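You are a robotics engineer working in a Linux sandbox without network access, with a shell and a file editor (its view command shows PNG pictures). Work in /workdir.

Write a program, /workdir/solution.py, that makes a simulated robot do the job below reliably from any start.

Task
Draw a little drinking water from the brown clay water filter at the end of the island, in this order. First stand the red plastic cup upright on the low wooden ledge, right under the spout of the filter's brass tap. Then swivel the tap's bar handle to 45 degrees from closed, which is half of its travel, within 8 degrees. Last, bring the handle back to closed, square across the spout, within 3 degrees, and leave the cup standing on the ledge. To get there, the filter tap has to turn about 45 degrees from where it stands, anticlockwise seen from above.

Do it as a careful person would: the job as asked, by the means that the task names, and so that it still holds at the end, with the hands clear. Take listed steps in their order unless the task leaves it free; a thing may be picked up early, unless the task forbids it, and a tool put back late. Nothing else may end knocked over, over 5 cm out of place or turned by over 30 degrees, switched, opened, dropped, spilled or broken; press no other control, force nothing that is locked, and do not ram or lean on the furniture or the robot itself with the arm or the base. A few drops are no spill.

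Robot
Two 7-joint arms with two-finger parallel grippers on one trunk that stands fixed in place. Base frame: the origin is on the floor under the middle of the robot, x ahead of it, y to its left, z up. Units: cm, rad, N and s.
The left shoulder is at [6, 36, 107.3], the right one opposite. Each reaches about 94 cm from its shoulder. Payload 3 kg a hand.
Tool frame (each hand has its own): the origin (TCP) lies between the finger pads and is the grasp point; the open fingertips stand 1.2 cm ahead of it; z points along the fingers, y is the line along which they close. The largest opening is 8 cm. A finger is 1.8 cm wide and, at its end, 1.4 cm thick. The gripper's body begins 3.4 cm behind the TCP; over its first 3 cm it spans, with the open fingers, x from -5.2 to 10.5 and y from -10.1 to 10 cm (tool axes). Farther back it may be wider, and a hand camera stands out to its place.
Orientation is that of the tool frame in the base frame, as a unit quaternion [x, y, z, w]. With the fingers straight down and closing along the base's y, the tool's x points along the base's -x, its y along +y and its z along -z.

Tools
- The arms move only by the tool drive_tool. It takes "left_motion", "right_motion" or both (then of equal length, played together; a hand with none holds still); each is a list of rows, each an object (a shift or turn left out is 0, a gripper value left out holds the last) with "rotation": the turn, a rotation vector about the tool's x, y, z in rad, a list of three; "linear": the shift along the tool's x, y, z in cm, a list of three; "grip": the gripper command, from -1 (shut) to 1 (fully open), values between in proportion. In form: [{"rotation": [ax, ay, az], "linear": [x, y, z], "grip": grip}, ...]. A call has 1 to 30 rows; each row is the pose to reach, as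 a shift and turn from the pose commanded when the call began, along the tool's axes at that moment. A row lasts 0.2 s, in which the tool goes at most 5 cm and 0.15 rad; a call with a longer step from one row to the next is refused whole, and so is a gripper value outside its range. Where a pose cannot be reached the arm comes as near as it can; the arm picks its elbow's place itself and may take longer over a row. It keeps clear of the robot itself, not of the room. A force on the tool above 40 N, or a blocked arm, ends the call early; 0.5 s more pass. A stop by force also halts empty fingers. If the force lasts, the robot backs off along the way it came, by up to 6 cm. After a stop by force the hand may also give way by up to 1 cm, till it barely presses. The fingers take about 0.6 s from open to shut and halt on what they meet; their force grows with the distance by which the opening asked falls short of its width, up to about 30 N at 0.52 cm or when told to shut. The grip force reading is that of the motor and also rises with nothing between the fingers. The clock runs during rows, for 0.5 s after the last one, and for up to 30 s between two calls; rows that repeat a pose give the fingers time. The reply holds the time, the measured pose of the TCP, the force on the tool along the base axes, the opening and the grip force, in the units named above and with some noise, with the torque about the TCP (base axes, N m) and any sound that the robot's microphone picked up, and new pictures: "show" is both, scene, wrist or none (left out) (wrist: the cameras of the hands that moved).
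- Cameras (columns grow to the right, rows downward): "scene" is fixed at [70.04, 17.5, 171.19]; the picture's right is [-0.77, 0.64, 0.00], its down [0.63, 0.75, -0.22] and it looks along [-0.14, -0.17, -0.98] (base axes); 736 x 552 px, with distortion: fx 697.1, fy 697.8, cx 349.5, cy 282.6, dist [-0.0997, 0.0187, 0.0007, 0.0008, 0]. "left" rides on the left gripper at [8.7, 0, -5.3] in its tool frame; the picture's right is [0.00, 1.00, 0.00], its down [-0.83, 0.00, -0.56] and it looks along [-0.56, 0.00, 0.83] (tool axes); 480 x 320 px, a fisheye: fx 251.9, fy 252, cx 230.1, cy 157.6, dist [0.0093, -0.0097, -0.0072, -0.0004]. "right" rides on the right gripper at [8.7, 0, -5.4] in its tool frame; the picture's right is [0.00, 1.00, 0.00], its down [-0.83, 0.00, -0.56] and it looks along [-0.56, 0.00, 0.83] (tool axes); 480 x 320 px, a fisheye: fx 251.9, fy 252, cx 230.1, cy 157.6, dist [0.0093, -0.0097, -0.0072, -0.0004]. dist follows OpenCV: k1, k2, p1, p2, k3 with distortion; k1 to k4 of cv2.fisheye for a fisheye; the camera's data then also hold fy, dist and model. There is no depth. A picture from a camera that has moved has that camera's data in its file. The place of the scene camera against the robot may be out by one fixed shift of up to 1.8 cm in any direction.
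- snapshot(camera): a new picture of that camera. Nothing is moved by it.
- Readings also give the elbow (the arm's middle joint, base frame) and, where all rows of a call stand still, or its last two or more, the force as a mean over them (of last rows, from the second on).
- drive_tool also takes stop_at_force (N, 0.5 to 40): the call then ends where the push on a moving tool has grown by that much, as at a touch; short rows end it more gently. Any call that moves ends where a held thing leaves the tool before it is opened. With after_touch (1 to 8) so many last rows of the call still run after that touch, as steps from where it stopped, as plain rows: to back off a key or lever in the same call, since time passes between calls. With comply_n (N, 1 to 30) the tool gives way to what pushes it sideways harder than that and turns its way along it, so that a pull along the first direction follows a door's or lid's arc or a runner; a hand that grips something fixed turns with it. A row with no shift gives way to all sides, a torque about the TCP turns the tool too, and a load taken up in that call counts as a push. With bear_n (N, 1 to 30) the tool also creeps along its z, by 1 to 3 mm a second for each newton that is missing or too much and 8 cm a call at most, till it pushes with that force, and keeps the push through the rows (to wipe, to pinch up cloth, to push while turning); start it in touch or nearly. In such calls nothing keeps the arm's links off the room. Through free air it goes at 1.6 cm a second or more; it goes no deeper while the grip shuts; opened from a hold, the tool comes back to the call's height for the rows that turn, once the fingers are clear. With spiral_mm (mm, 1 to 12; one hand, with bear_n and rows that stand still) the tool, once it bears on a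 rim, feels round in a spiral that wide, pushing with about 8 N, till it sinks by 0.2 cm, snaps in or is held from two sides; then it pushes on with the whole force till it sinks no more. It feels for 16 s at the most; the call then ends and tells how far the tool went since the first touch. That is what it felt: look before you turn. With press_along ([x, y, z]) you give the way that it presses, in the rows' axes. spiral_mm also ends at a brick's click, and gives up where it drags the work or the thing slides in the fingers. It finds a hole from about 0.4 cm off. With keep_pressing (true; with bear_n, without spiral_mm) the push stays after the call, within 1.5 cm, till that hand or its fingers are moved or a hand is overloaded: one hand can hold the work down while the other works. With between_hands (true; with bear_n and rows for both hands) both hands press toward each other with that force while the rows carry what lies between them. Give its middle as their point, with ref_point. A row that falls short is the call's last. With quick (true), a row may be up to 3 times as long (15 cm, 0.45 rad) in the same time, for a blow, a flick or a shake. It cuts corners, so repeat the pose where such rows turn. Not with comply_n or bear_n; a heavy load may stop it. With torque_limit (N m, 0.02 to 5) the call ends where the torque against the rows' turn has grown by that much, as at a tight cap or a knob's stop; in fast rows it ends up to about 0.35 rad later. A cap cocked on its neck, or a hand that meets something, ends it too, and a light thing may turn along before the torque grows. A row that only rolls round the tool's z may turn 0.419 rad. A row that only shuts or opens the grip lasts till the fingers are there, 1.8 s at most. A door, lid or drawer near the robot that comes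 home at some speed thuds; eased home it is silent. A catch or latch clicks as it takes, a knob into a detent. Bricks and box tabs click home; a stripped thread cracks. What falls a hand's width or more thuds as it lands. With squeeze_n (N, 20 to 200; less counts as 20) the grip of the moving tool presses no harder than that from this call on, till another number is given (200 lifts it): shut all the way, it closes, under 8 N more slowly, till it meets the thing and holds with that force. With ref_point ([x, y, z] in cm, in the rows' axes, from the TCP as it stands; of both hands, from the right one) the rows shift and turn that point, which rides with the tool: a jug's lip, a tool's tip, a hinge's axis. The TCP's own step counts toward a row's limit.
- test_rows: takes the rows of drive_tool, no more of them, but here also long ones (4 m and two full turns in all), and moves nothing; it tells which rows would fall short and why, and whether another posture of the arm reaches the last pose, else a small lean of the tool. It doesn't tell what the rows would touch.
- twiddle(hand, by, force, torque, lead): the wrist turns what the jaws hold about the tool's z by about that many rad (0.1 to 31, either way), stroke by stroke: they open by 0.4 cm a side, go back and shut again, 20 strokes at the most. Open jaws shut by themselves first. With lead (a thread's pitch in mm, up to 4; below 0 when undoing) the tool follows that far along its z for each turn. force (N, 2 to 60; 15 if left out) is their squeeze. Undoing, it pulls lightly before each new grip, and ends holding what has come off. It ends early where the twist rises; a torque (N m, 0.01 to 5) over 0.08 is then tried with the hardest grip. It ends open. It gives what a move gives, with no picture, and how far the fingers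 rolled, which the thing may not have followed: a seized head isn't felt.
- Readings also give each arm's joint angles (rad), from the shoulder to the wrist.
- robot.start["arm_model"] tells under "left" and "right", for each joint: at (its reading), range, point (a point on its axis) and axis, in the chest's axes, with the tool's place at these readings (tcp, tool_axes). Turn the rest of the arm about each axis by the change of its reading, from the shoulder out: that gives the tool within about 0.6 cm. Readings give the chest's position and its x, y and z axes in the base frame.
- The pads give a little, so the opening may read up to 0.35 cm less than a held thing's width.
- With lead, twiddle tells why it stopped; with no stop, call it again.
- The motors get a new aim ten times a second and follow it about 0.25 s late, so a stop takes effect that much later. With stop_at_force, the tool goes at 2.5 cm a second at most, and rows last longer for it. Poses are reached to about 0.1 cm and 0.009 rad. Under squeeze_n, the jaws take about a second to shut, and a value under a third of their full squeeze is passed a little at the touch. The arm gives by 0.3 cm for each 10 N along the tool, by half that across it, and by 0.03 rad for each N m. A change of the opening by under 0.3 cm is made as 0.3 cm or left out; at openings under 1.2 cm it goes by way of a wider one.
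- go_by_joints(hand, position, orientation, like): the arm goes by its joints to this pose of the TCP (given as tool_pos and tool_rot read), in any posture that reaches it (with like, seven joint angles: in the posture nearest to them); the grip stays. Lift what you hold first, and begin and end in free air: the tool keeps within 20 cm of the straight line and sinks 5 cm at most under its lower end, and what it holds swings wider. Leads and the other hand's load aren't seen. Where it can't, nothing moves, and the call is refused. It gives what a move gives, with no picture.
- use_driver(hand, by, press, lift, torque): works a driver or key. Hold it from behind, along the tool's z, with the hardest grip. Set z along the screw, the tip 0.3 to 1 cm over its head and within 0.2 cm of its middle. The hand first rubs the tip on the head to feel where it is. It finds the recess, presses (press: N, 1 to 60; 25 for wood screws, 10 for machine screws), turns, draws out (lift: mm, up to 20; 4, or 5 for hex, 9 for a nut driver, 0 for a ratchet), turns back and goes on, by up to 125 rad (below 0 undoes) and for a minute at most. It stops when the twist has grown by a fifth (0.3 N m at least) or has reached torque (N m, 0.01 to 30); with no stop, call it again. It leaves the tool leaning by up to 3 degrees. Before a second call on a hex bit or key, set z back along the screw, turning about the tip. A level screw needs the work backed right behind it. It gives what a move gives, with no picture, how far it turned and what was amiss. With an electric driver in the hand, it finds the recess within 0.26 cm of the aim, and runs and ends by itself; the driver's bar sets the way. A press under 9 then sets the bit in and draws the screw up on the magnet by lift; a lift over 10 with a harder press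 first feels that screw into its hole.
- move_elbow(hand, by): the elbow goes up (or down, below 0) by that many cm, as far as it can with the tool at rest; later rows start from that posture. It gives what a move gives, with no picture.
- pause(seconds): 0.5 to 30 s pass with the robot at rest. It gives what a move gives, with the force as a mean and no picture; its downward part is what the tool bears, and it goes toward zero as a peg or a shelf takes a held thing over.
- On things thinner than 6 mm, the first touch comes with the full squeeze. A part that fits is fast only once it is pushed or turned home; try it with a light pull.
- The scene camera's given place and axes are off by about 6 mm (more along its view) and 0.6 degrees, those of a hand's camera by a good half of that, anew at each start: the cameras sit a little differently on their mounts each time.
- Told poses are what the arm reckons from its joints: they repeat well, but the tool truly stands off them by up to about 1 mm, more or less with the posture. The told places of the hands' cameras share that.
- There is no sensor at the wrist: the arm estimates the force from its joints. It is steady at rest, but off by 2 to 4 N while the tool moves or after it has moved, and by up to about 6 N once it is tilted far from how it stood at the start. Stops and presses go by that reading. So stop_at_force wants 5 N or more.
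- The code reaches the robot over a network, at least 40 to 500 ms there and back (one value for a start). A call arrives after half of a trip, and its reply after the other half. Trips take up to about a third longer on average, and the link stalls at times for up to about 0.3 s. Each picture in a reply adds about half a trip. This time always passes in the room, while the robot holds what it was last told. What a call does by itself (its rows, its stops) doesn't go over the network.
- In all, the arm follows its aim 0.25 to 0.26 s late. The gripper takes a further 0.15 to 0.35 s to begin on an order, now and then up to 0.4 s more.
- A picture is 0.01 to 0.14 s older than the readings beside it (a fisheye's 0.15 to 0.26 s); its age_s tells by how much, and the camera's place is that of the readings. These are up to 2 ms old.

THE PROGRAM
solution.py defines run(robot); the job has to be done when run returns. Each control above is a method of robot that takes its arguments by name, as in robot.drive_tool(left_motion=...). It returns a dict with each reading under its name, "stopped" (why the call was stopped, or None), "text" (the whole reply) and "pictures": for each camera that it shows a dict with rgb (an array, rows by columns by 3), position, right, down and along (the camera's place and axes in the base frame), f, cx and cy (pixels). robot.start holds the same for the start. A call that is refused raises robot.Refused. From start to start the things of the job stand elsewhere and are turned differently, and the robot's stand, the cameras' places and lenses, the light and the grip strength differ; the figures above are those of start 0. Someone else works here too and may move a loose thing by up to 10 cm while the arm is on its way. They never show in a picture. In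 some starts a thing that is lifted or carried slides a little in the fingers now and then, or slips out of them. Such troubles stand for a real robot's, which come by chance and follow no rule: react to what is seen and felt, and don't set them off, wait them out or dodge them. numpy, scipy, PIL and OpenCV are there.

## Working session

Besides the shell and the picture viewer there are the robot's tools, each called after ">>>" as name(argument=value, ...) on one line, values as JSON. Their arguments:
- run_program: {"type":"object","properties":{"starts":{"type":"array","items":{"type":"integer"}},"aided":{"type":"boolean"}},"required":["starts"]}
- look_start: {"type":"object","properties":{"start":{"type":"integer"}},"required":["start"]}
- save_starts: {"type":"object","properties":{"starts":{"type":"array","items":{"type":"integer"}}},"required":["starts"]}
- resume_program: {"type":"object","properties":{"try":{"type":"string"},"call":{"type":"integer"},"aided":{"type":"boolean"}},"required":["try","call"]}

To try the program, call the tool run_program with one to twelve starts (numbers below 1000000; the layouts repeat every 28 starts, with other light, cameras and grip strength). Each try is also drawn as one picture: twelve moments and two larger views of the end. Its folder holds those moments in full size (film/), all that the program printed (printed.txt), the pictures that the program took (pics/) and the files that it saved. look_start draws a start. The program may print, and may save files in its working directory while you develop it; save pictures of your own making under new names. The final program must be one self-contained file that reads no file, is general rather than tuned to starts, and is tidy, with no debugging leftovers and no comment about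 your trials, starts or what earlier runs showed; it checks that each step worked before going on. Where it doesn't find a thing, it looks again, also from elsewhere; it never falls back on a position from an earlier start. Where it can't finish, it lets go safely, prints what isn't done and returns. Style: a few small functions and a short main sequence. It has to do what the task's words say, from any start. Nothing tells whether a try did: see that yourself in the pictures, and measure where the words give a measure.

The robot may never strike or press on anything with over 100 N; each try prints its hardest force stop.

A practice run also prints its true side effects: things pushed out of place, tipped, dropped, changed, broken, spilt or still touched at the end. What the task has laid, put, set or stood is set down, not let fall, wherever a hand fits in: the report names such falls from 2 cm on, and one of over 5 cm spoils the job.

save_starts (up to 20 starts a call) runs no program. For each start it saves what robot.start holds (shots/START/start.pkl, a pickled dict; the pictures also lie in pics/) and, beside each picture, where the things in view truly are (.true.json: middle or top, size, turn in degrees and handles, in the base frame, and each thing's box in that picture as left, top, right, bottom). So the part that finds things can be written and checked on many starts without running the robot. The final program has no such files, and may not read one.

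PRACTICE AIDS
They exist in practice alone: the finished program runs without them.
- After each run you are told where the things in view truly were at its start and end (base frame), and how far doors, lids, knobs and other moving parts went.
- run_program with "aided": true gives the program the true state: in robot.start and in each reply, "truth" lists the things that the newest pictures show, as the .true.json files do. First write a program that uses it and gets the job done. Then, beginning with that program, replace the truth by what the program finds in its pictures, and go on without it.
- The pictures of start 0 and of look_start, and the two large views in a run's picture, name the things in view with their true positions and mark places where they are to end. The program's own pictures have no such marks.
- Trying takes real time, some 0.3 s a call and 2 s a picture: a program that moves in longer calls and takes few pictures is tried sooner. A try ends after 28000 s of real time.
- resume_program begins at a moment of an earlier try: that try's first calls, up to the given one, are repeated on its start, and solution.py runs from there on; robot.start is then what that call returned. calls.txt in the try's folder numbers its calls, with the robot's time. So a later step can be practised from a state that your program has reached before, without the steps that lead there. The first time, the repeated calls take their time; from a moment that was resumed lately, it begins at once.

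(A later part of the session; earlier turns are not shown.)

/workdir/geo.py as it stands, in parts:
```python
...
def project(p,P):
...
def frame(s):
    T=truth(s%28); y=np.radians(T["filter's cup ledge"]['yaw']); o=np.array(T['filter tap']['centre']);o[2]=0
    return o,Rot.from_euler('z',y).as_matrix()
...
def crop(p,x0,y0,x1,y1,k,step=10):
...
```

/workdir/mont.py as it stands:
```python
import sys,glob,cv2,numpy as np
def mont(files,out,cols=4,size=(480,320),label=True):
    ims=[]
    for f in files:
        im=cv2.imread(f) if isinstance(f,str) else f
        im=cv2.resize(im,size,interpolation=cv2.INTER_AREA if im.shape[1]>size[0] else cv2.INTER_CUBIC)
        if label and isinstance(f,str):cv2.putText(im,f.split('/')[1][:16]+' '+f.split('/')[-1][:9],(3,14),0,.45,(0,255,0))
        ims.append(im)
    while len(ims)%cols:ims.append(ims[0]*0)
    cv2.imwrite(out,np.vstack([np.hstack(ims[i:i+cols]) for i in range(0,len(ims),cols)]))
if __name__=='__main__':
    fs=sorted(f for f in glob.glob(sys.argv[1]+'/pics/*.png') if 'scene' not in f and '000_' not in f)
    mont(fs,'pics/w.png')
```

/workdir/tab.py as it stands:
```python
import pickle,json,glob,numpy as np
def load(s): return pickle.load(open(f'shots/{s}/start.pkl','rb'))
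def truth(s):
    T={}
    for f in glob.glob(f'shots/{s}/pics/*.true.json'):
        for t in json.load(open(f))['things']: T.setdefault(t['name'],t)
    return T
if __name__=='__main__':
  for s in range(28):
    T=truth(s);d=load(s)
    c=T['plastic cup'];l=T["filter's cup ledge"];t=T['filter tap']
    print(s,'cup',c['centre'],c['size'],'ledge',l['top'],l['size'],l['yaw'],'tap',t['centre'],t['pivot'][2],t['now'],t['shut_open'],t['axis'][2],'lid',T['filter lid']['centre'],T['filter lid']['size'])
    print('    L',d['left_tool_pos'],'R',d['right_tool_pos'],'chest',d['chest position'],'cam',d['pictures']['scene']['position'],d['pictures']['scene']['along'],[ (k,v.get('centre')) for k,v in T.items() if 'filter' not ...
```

```bash
cd /workdir; grep -v "joints allow" runs/006_start1/printed.txt | cut -c1-230 | head -60; python3 mont.py runs/006_start1
```

```text
up t 2.0 [ 58.71  -4.19 129.96] err [-0.05  0.04 -0.04] 0.002 q [0.623, 0.675, 0.084, 0.457, -0.059, 2.009, 0.665] elb [26.8, 20.21, 126.79] F [-0.4, 1.5, 2.9] gap 7.99 0.1 None
up t 3.5 [ 36.94 -39.73 130.02] err [-0.07  0.    0.02] 0.005 q [-0.068, -0.712, -0.031, 2.128, -0.019, 1.723, -0.094] elb [-8.41, -35.3, 136.6] F [0.1, -1.3, -2.2] gap 7.99 0.0 None
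park t 6.9 [ 45.08  39.96 135.09] err [ 0.08 -0.04  0.09] 0.004 q [0.297, -0.442, -0.274, 1.772, -0.115, 1.794, 0.019] elb [0.6, 40.0, 139.29] F [1.0, 3.0, 2.1] gap 7.99 0.0 None
park t 8.2 [ 44.99 -39.92 135.  ] err [-0.01  0.08  0.  ] 0.003 q [-0.061, -0.421, -0.028, 1.778, -0.01, 1.784, -0.087] elb [0.59, -35.91, 139.52] F [-0.5, 0.3, -0.5] gap 7.99 0.1 None
joints t 11.7 [ 43.99 -30.99 120.03] err [-0.01  0.01  0.03] 0.005 q [-0.646, 0.237, 1.229, 1.82, -0.737, 2.487, -0.492] elb [18.8, -35.88, 137.38] F [-0.2, 1.5, 1.5] gap 7.99 0.0 None
v1 t 15.3 [ 33.07 -29.96  87.95] err [ 0.07  0.04 -0.05] 0.005 q [-0.485, 0.585, 1.016, 2.389, -0.714, 1.843, 0.131] elb [27.9, -39.61, 131.19] F [-3.2, 1.1, 1.8] gap 7.99 0.0 None
v2 t 17.5 [ 31.02 -37.97  78.91] err [ 0.02  0.03 -0.09] 0.008 q [-0.476, 0.843, 0.688, 2.295, -0.785, 1.829, 0.255] elb [33.09, -44.1, 123.61] F [-3.4, 2.8, 0.9] gap 7.99 0.0 None
v4 t 19.5 [ 29.03 -33.    72.94] err [ 0.03  0.   -0.06] 0.004 q [-0.12, 1.126, 0.593, 2.173, -0.929, 1.972, 0.37] elb [37.81, -35.2, 114.71] F [-1.9, 0.9, -0.3] gap 7.99 0.1 None
rise t 22.6 [ 38.07 -27.13  95.07] err [ 0.07 -0.13  0.07] 0.002 q [-0.197, 0.681, 0.89, 2.117, -0.749, 2.304, 0.049] elb [30.69, -34.39, 128.6] F [-1.2, -0.2, -0.3] gap 7.99 0.1 None
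cup far t 24.6 [ 53.1  -32.91 100.89] err [ 0.1   0.09 -0.11] 0.009 q [-0.281, 0.67, 0.885, 1.93, -1.248, 2.351, -0.431] elb [30.49, -36.49, 128.79] F [-1.4, 0.0, -1.4] gap 7.99 0.1 None
   TRUTH cupfar [49.0, -52.0, 96.3] 0
cup near t 26.5 [ 50.65 -44.21  98.18] err [-0.01 -0.04  0.08] 0.006 q [-0.511, 0.539, 0.853, 2.189, -1.346, 2.138, -0.421] elb [27.19, -40.8, 131.59] F [-0.5, 0.9, -0.8] gap 7.99 0.0 None
   TRUTH cupnear [49.0, -52.0, 96.3] 0
cup in t 28.7 [ 49.17 -51.52  98.05] err [ 0.07 -0.01 -0.05] 0.006 q [-0.66, 0.44, 0.826, 2.304, -1.438, 2.0, -0.452] elb [24.39, -42.59, 133.5] F [-2.8, -0.6, -1.4] gap 7.99 0.1 None
   TRUTH cupin [49.0, -52.0, 96.3] 0
grip t 30.6 [ 49.16 -51.53  98.05]  q [-0.658, 0.44, 0.824, 2.304, -1.438, 2.0, -0.442] elb [24.39, -42.51, 133.51] F [-1.2, 1.3, -1.2] gap 7.18 18.4 None
   TRUTH gripped [49.1, -52.0, 96.3] 0
lift t 32.6 [ 49.11 -51.52 101.07] err [ 0.01 -0.01 -0.03] 0.004 q [-0.679, 0.349, 0.846, 2.314, -1.407, 1.974, -0.513] elb [22.29, -41.2, 135.09] F [-2.1, 0.1, -0.7] gap 7.18 18.0 None
   TRUTH lifted [49.0, -52.0, 99.3] 1
back t 36.0 [ 51.89 -31.03 101.14] err [-0.11 -0.03  0.14] 0.001 q [-0.239, 0.658, 0.881, 1.934, -1.201, 2.363, -0.401] elb [30.32, -35.4, 129.09] F [-1.3, 1.0, -0.1] gap 7.18 17.7 None
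over t 39.4 [ 29.85 -27.08  81.21] err [0.04 0.05 0.01] 0.006 q [-0.113, 0.986, 0.766, 2.189, -0.761, 2.096, 0.36] elb [36.12, -33.7, 119.79] F [-0.8, 1.3, -1.0] gap 7.18 18.3 None
down t 42.0 [ 29.73 -27.08  61.21] err [-0.08  0.05  0.01] 0.006 q [0.091, 1.477, 0.525, 1.751, -0.953, 1.977, 0.342] elb [37.6, -28.99, 103.1] F [-1.7, 2.5, 0.0] gap 7.18 18.1 None
   TRUTH preplace [29.5, -27.6, 59.3] 1
in t 45.3 [ 24.15 -41.01  60.62] err [-0.04  0.03 -0.08] 0.008 q [-0.112, 1.388, 0.354, 2.077, -1.127, 1.77, 0.414] elb [38.6, -36.81, 105.5] F [0.1, 1.0, 1.0] gap 7.18 17.9 None
   TRUTH hover [23.9, -41.5, 58.8] 1
set t 48.2 [ 24.14 -40.96  59.15] err [-0.05  0.08  0.55] 0.006 q [-0.086, 1.429, 0.339, 2.028, -1.129, 1.768, 0.417] elb [38.49, -36.0, 103.99] F [-3.9, 1.0, 0.0] gap 7.18 17.5 stopped in row 9 (right hand): the force on the tool
   TRUTH set [24.0, -41.5, 57.4] 0
grip t 50.1 [ 24.15 -41.07  59.15]  q [-0.086, 1.429, 0.337, 2.03, -1.131, 1.768, 0.417] elb [38.49, -36.09, 104.08] F [-2.9, 0.9, 1.2] gap 7.99 0.1 None
out t 52.1 [ 27.99 -31.69  59.25] err [0.06 0.07 0.05] 0.006 q [0.044, 1.48, 0.456, 1.829, -1.005, 1.887, 0.356] elb [37.99, -31.0, 102.8] F [-2.8, -1.0, 1.6] gap 7.99 0.0 None
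   TRUTH out [23.9, -41.5, 57.4] 0
up t 54.7 [ 28.63 -30.    75.23] err [-0.05 -0.09  0.03] 0.007 q [-0.084, 1.086, 0.642, 2.176, -0.845, 1.991, 0.379] elb [37.3, -33.69, 116.2] F [-2.0, 0.0, -0.2] gap 7.99 0.0 None
   TRUTH up [23.9, -41.5, 57.4] 0
pre t 56.7 [ 29.27 -41.41  73.99] err [ 0.    0.09 -0.01] 0.004 q [-0.473, 0.937, 0.572, 2.288, -0.894, 1.754, 0.283] elb [34.39, -45.51, 120.42] F [-1.7, 2.2, 1.6] gap 4.0 0.1 None
   TRUTH pre [24.0, -45.0, 73.7] 0.0
fork t 59.5 [ 26.51 -44.32  73.99] err [-0.   -0.06 -0.01] 0.005 q [-0.522, 0.897, 0.532, 2.381, -0.946, 1.698, 0.286] elb [33.29, -46.89, 121.51] F [-1.0, 2.1, 0.8] gap 3.42 0.0 None
   TRUTH fork [24.0, -45.0, 73.7] 0.0
open t 61.5 [ 26.28 -43.27  73.98] err [ 0.15 -0.   -0.02] 0.012 q [-0.51, 0.897, 0.546, 2.389, -0.935, 1.691, 0.298] elb [33.49, -46.5, 121.5] F [-0.2, 0.0, -0.8] gap 3.49 1.3 None
   TRUTH open15 [24.0, -45.0, 73.7] 13.1
open t 63.3 [ 25.85 -42.48  74.08] err [-0.09 -0.01  0.08] 0.007 q [-0.515, 0.913, 0.564, 2.388, -0.916, 1.705, 0.321] elb [33.59, -46.6, 121.08] F [-0.3, -0.4, 1.2] gap 3.44 0.8 None
   TRUTH open30 [24.0, -45.0, 73.7] 31.4
open t 65.1 [ 25.54 -41.74  73.94] err [-0.02  0.01 -0.06] 0.006 q [-0.508, 0.918, 0.571, 2.393, -0.906, 1.695, 0.332] elb [33.81, -46.4, 120.99] F [-1.1, 0.8, 0.9] gap 3.44 0.7 None
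   TRUTH open45 [24.0, -45.0, 73.7] 45.0
mid t 66.9 [ 26.28 -42.7   74.02] err [0.02 0.04 0.02] 0.006 q [-0.506, 0.911, 0.557, 2.379, -0.922, 1.707, 0.311] elb [33.7, -46.4, 121.11] F [-3.2, 1.8, 1.6] gap 3.42 0.0 None
   TRUTH mid [24.0, -45.0, 73.7] 45.0
close t 69.6 [ 27.8  -43.69  74.05] err [-0.08  0.03  0.05] 0.002 q [-0.51, 0.902, 0.545, 2.349, -0.935, 1.714, 0.274] elb [33.59, -46.5, 121.31] F [-4.6, 2.3, -1.2] gap 3.46 1.0 None
   TRUTH close30 [24.0, -45.0, 73.7] 30.3
close t 71.3 [ 28.36 -44.25  74.  ] err [ 0.12 -0.    0.  ] 0.005 q [-0.511, 0.902, 0.538, 2.337, -0.944, 1.717, 0.26] elb [33.5, -46.61, 121.3] F [-2.0, 3.7, -0.3] gap 3.44 0.9 None
   TRUTH close15 [24.0, -45.0, 73.7] 12.4
close t 73.0 [ 28.39 -44.57  74.01] err [-0.01  0.08  0.01] 0.003 q [-0.515, 0.899, 0.532, 2.337, -0.949, 1.716, 0.255] elb [33.4, -46.72, 121.41] F [-1.9, 2.8, -0.4] gap 3.44 0.6 None
   TRUTH close5 [24.0, -45.0, 73.7] 4.3
close t 74.4 [ 28.42 -44.8   74.02] err [-0.03  0.05  0.02] 0.013 q [-0.515, 0.901, 0.525, 2.328, -0.942, 1.721, 0.255] elb [33.5, -46.81, 121.29] F [-2.9, 6.3, 2.7] gap 3.51 2.1 None
   TRUTH close0 [24.0, -45.0, 73.7] -0.0
close t 75.8 [ 28.46 -44.81  73.99] err [-0.02  0.21 -0.01] 0.010 q [-0.513, 0.902, 0.527, 2.33, -0.948, 1.721, 0.241] elb [33.5, -46.69, 121.3] F [-2.3, 13.1, 4.5] gap 3.61 4.6 None
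   TRUTH close-4 [24.0, -45.0, 73.7] -0.0
away t 77.4 [ 30.44 -41.63  74.01] err [-0.07 -0.31  0.01] 0.011 q [-0.463, 0.935, 0.567, 2.264, -0.901, 1.761, 0.264] elb [34.39, -45.2, 120.49] F [-2.5, 2.6, -0.9] gap 3.42 0.1 None
   TRUTH away [24.0, -45.0, 73.7] 0.0
away t 79.2 [ 33.34 -35.73  80.  ] err [ 0.01 -0.06  0.  ] 0.005 q [-0.421, 0.85, 0.7, 2.215, -0.737, 1.881, 0.237] elb [33.6, -42.5, 123.39] F [-1.3, 2.2, 1.0] gap 3.42 0.0 None
   TRUTH end [24.0, -45.0, 73.7] 0.0
```

View /workdir/runs/006_start1/film.png

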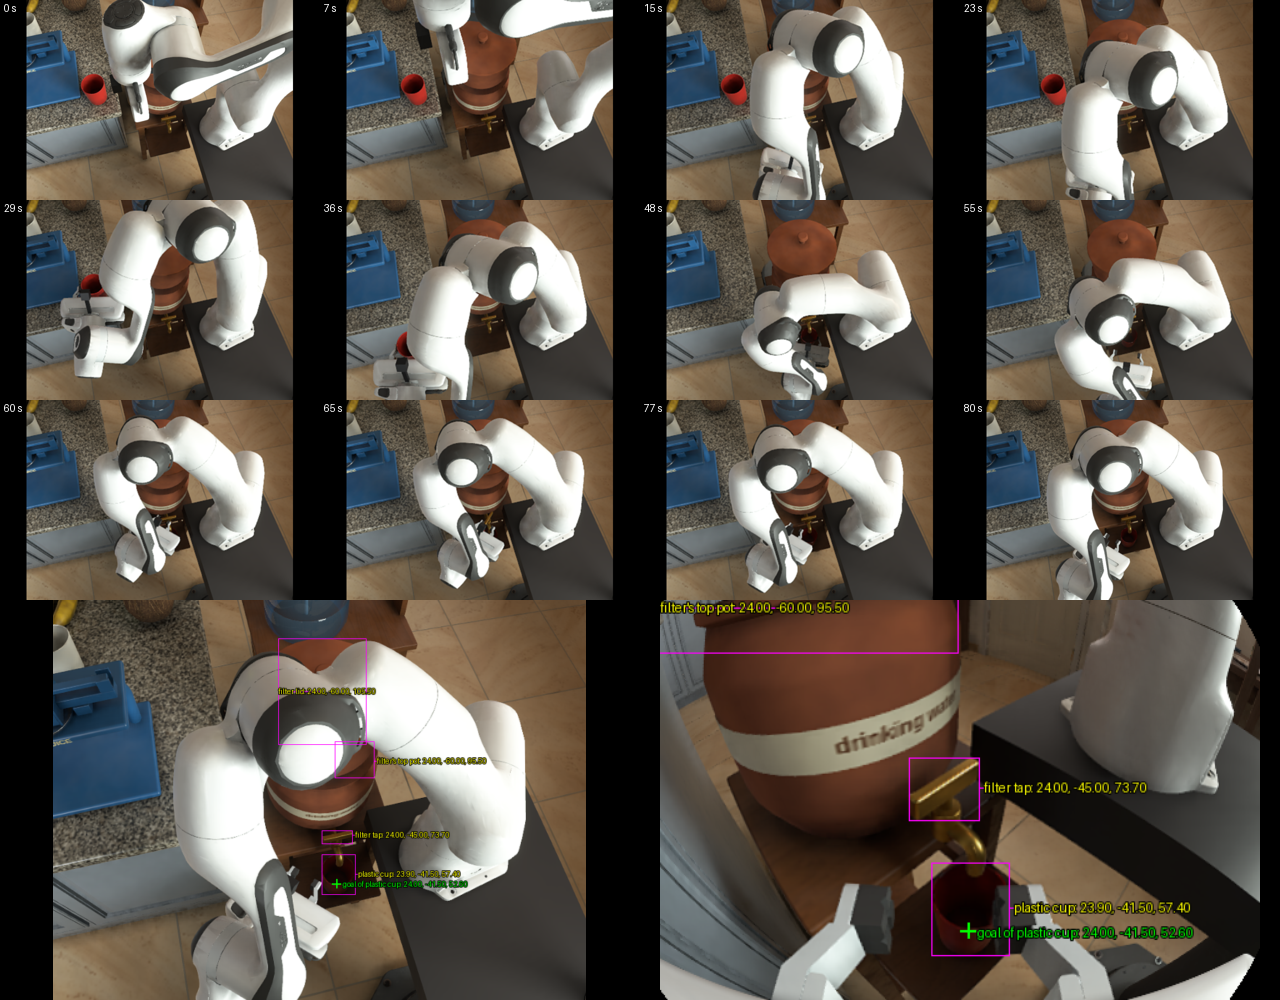

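View /workdir/pics/w.png

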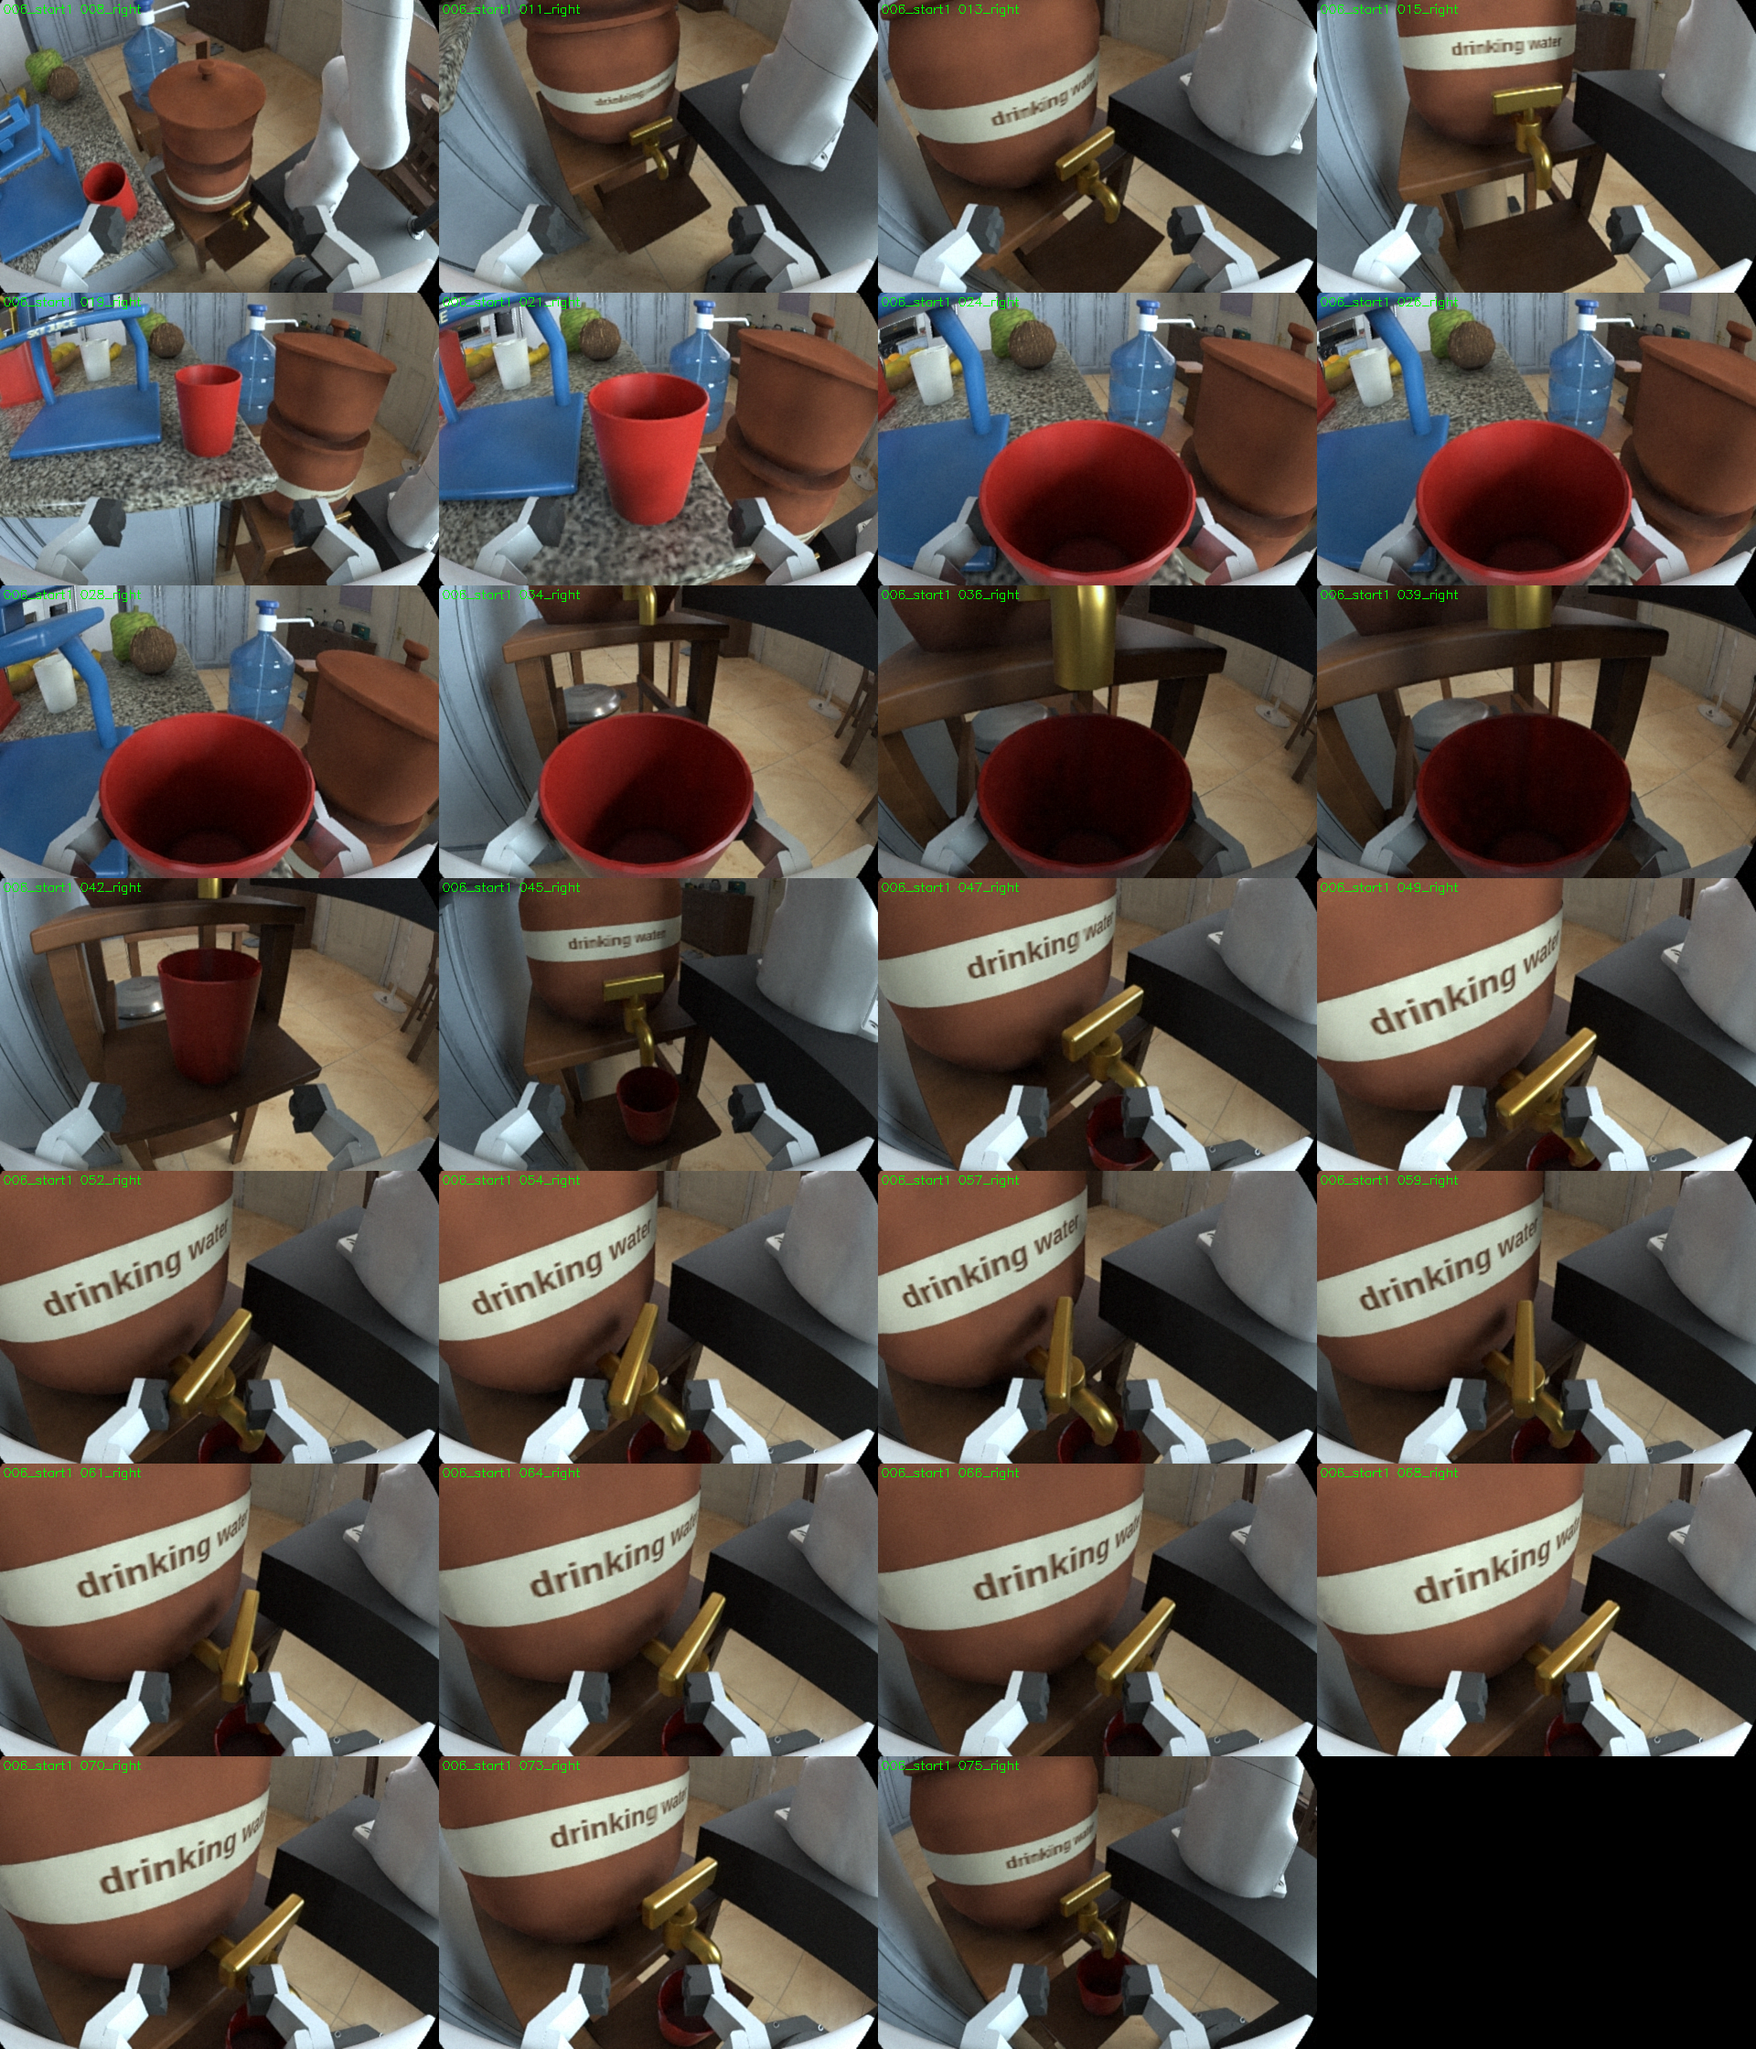

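```bash
cd /workdir; cat > s7.py <<'E'
from geo import *
import matplotlib
E
cat > s7.py <<'E'
from geo import *
np.set_printoptions(precision=2,suppress=True,linewidth=200)
def logs(rgb): return np.log(cv2.GaussianBlur(rgb.astype(np.float32),(0,0),.7)+8)
def samp(p,P):
    uv=project(p,P)[0];x,y=np.round(uv).astype(int)
    if not(3<x<733 and 3<y<549):return np.array([np.nan]*2)
    l=np.median(logs(p['rgb'])[y-3:y+4,x-3:x+4].reshape(-1,3),0)
    return np.array([l[0]-l[1],l[1]-l[2]])
ims=[]
for s in range(28):
    p=load(s)['pictures']['scene'];o,R=frame(s);W=lambda *a:o+R@np.array(a)
    l=logs(p['rgb']);t=2*l[...,1]-l[...,0]-l[...,2]
    x,y=project(p,W(0,0,73))[0].astype(int)
    print(s,'lid',samp(p,W(10,-4,104)),'ledge',samp(p,W(-5,-5,52.6)),'floor',samp(p,W(-25,5,0)),'granite',samp(p,W(3,33,91.5)),'tap %.2f'%np.sort(t[y-30:y+30,x-30:x+30].ravel())[-150])
    v=np.dstack([np.clip(-t*255/.5,0,255)*(t>-.8),np.clip(t*255/.7,0,255),np.clip(-t-.6,0,1)*255]).astype(np.uint8)
    ims.append(cv2.resize(v,(368,276),interpolation=cv2.INTER_AREA))
ims+= [ims[0]*0]*2
cv2.imwrite('pics/w.png',np.vstack([np.hstack(ims[i:i+5]) for i in range(0,30,5)]))
E
python3 s7.py
```

```text
0 lid [0.51 0.37] ledge [0.34 0.33] floor [0.17 0.29] granite [0.06 0.13] tap 0.54
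1 lid [0.05 0.07] ledge [0.37 0.33] floor [0.19 0.28] granite [0.04 0.08] tap 0.54
2 lid [0.58 0.36] ledge [0.43 0.38] floor [0.22 0.3 ] granite [0.11 0.14] tap 0.49
3 lid [0.49 0.31] ledge [0.33 0.27] floor [0.14 0.25] granite [0.03 0.07] tap 0.48
4 lid [0.5  0.23] ledge [0.35 0.22] floor [0.12 0.16] granite [0.05 0.04] tap 0.36
5 lid [0.57 0.32] ledge [0.39 0.31] floor [0.15 0.23] granite [0.12 0.15] tap 0.50
6 lid [0.61 0.39] ledge [0.37 0.33] floor [0.21 0.29] granite [0.07 0.09] tap 0.44
7 lid [0.53 0.42] ledge [0.27 0.84] floor [0.2  0.34] granite [0.07 0.2 ] tap 0.53
8 lid [0.53 0.32] ledge [0.39 0.3 ] floor [0.14 0.21] granite [0.08 0.09] tap 0.47
9 lid [-0.  0.] ledge [0.35 0.33] floor [nan nan] granite [0.04 0.09] tap 0.58
10 lid [0.61 0.41] ledge [0.36 0.24] floor [0.2  0.25] granite [0.07 0.09] tap 0.39
11 lid [0.64 0.44] ledge [0.52 0.44] floor [0.33 0.39] granite [0.18 0.22] tap 0.46
12 lid [0.04 0.06] ledge [0.34 0.31] floor [0.13 0.24] granite [0.02 0.08] tap 0.51
13 lid [0.43 0.38] ledge [0.29 0.8 ] floor [0.09 0.18] granite [0.03 0.13] tap 0.56
14 lid [0.55 0.43] ledge [0.37 0.34] floor [0.22 0.38] granite [0.1  0.19] tap 0.55
15 lid [0.57 0.34] ledge [0.4  0.34] floor [0.16 0.26] granite [0.   0.01] tap 0.45
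16 lid [0.57 0.41] ledge [0.4  0.35] floor [0.2  0.32] granite [0.09 0.15] tap 0.55
17 lid [0.54 0.33] ledge [0.37 0.31] floor [0.14 0.24] granite [0.09 0.13] tap 0.50
18 lid [0.47 0.24] ledge [0.35 0.27] floor [0.18 0.26] granite [0.04 0.03] tap 0.46
19 lid [0.52 0.36] ledge [0.39 0.32] floor [0.23 0.28] granite [0.09 0.14] tap 0.45
20 lid [0.02 0.02] ledge [0.37 0.32] floor [0.14 0.2 ] granite [0.03 0.1 ] tap 0.46
21 lid [0.39 0.34] ledge [0.3  0.29] floor [0.15 0.3 ] granite [-0.01  0.12] tap 0.58
22 lid [-0.02  0.02] ledge [0.32 0.27] floor [nan nan] granite [0.04 0.11] tap 0.55
23 lid [0.5  0.34] ledge [0.33 0.33] floor [0.1  0.23] granite [-0.03  0.04] tap 0.50
24 lid [0.48 0.37] ledge [0.34 0.32] floor [0.06 0.12] granite [0.01 0.09] tap 0.57
25 lid [0.51 0.35] ledge [0.4  0.39] floor [0.17 0.32] granite [0.05 0.14] tap 0.45
26 lid [0.5  0.32] ledge [0.36 0.29] floor [0.16 0.22] granite [0.04 0.08] tap 0.44
27 lid [0.56 0.36] ledge [0.37 0.27] floor [0.16 0.26] granite [0.09 0.13] tap 0.49
```

View /workdir/pics/w.png

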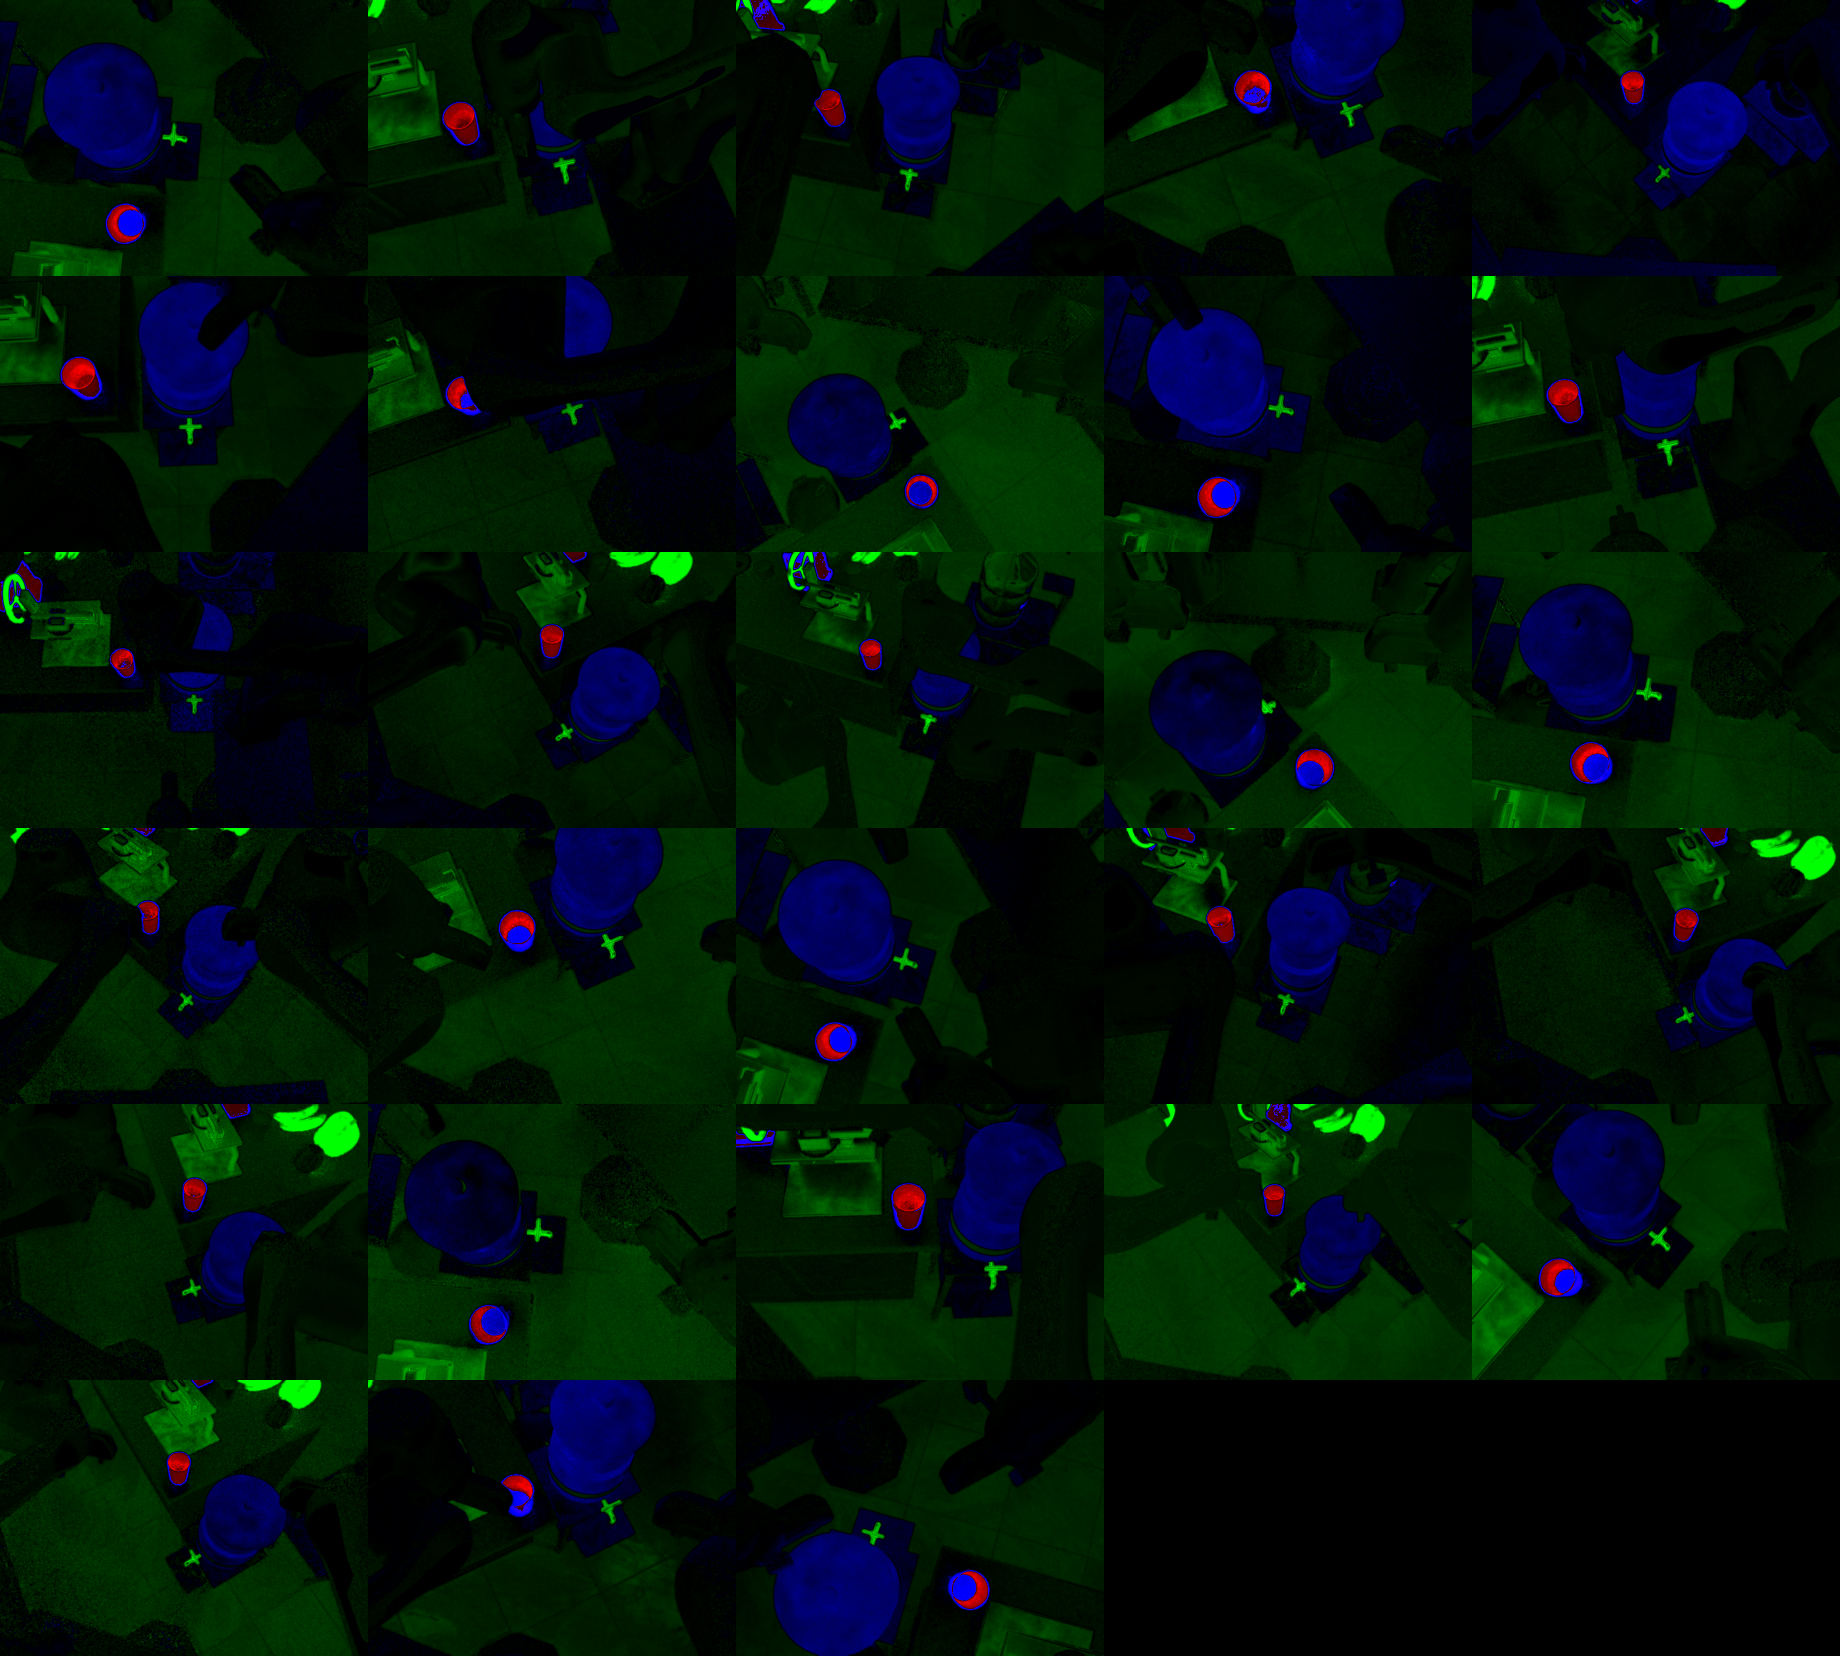

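```bash
cd /workdir; cat > s8.py <<'E'
from geo import *
def rect(p,hand,d,x0,x1,y0,y1,k=60):
    # pinhole view along the camera axis, in told tool frame, on plane x_tool=0.9
    P=np.array(d[hand+'_tool_pos']);R=Rot.from_quat(d[hand+'_tool_rot'])
    Y,Z=np.meshgrid(np.arange(x0,x1,1/k),np.arange(y1,y0,-1/k))
    uv=project(p,P+R.apply(np.c_[np.full(Y.size,.9),Y.ravel(),Z.ravel()])).astype(np.float32)
    return cv2.remap(p['rgb'][:,:,::-1],uv[:,0].reshape(Y.shape),uv[:,1].reshape(Y.shape),cv2.INTER_CUBIC)
ims=[]
for s in range(12):
  d=load(s)
  for h in('left','right'):
    im=rect(d['pictures'][h],h,d,-8,8,-3.5,2.5,36)
    for y in(-4,4):cv2.line(im,(int((y+8)*36),0),(int((y+8)*36),300),(0,255,0))
    cv2.line(im,(0,int(1.3*36)),(1000,int(1.3*36)),(0,255,0))
    ims.append(im)
cv2.imwrite('pics/w.png',np.vstack([np.hstack(ims[i:i+3]) for i in range(0,24,3)]))
L={t:p for t,p,_ in pickle.load(open('runs/005_start22/log_right.pkl','rb'))}
a=crop(L['v1'],30,215,170,320,6);b=crop(L['v1'],305,215,445,320,6)
cv2.imwrite('pics/w2.png',np.hstack([a,b]))
E
python3 s8.py
```

```text
(no output)
```

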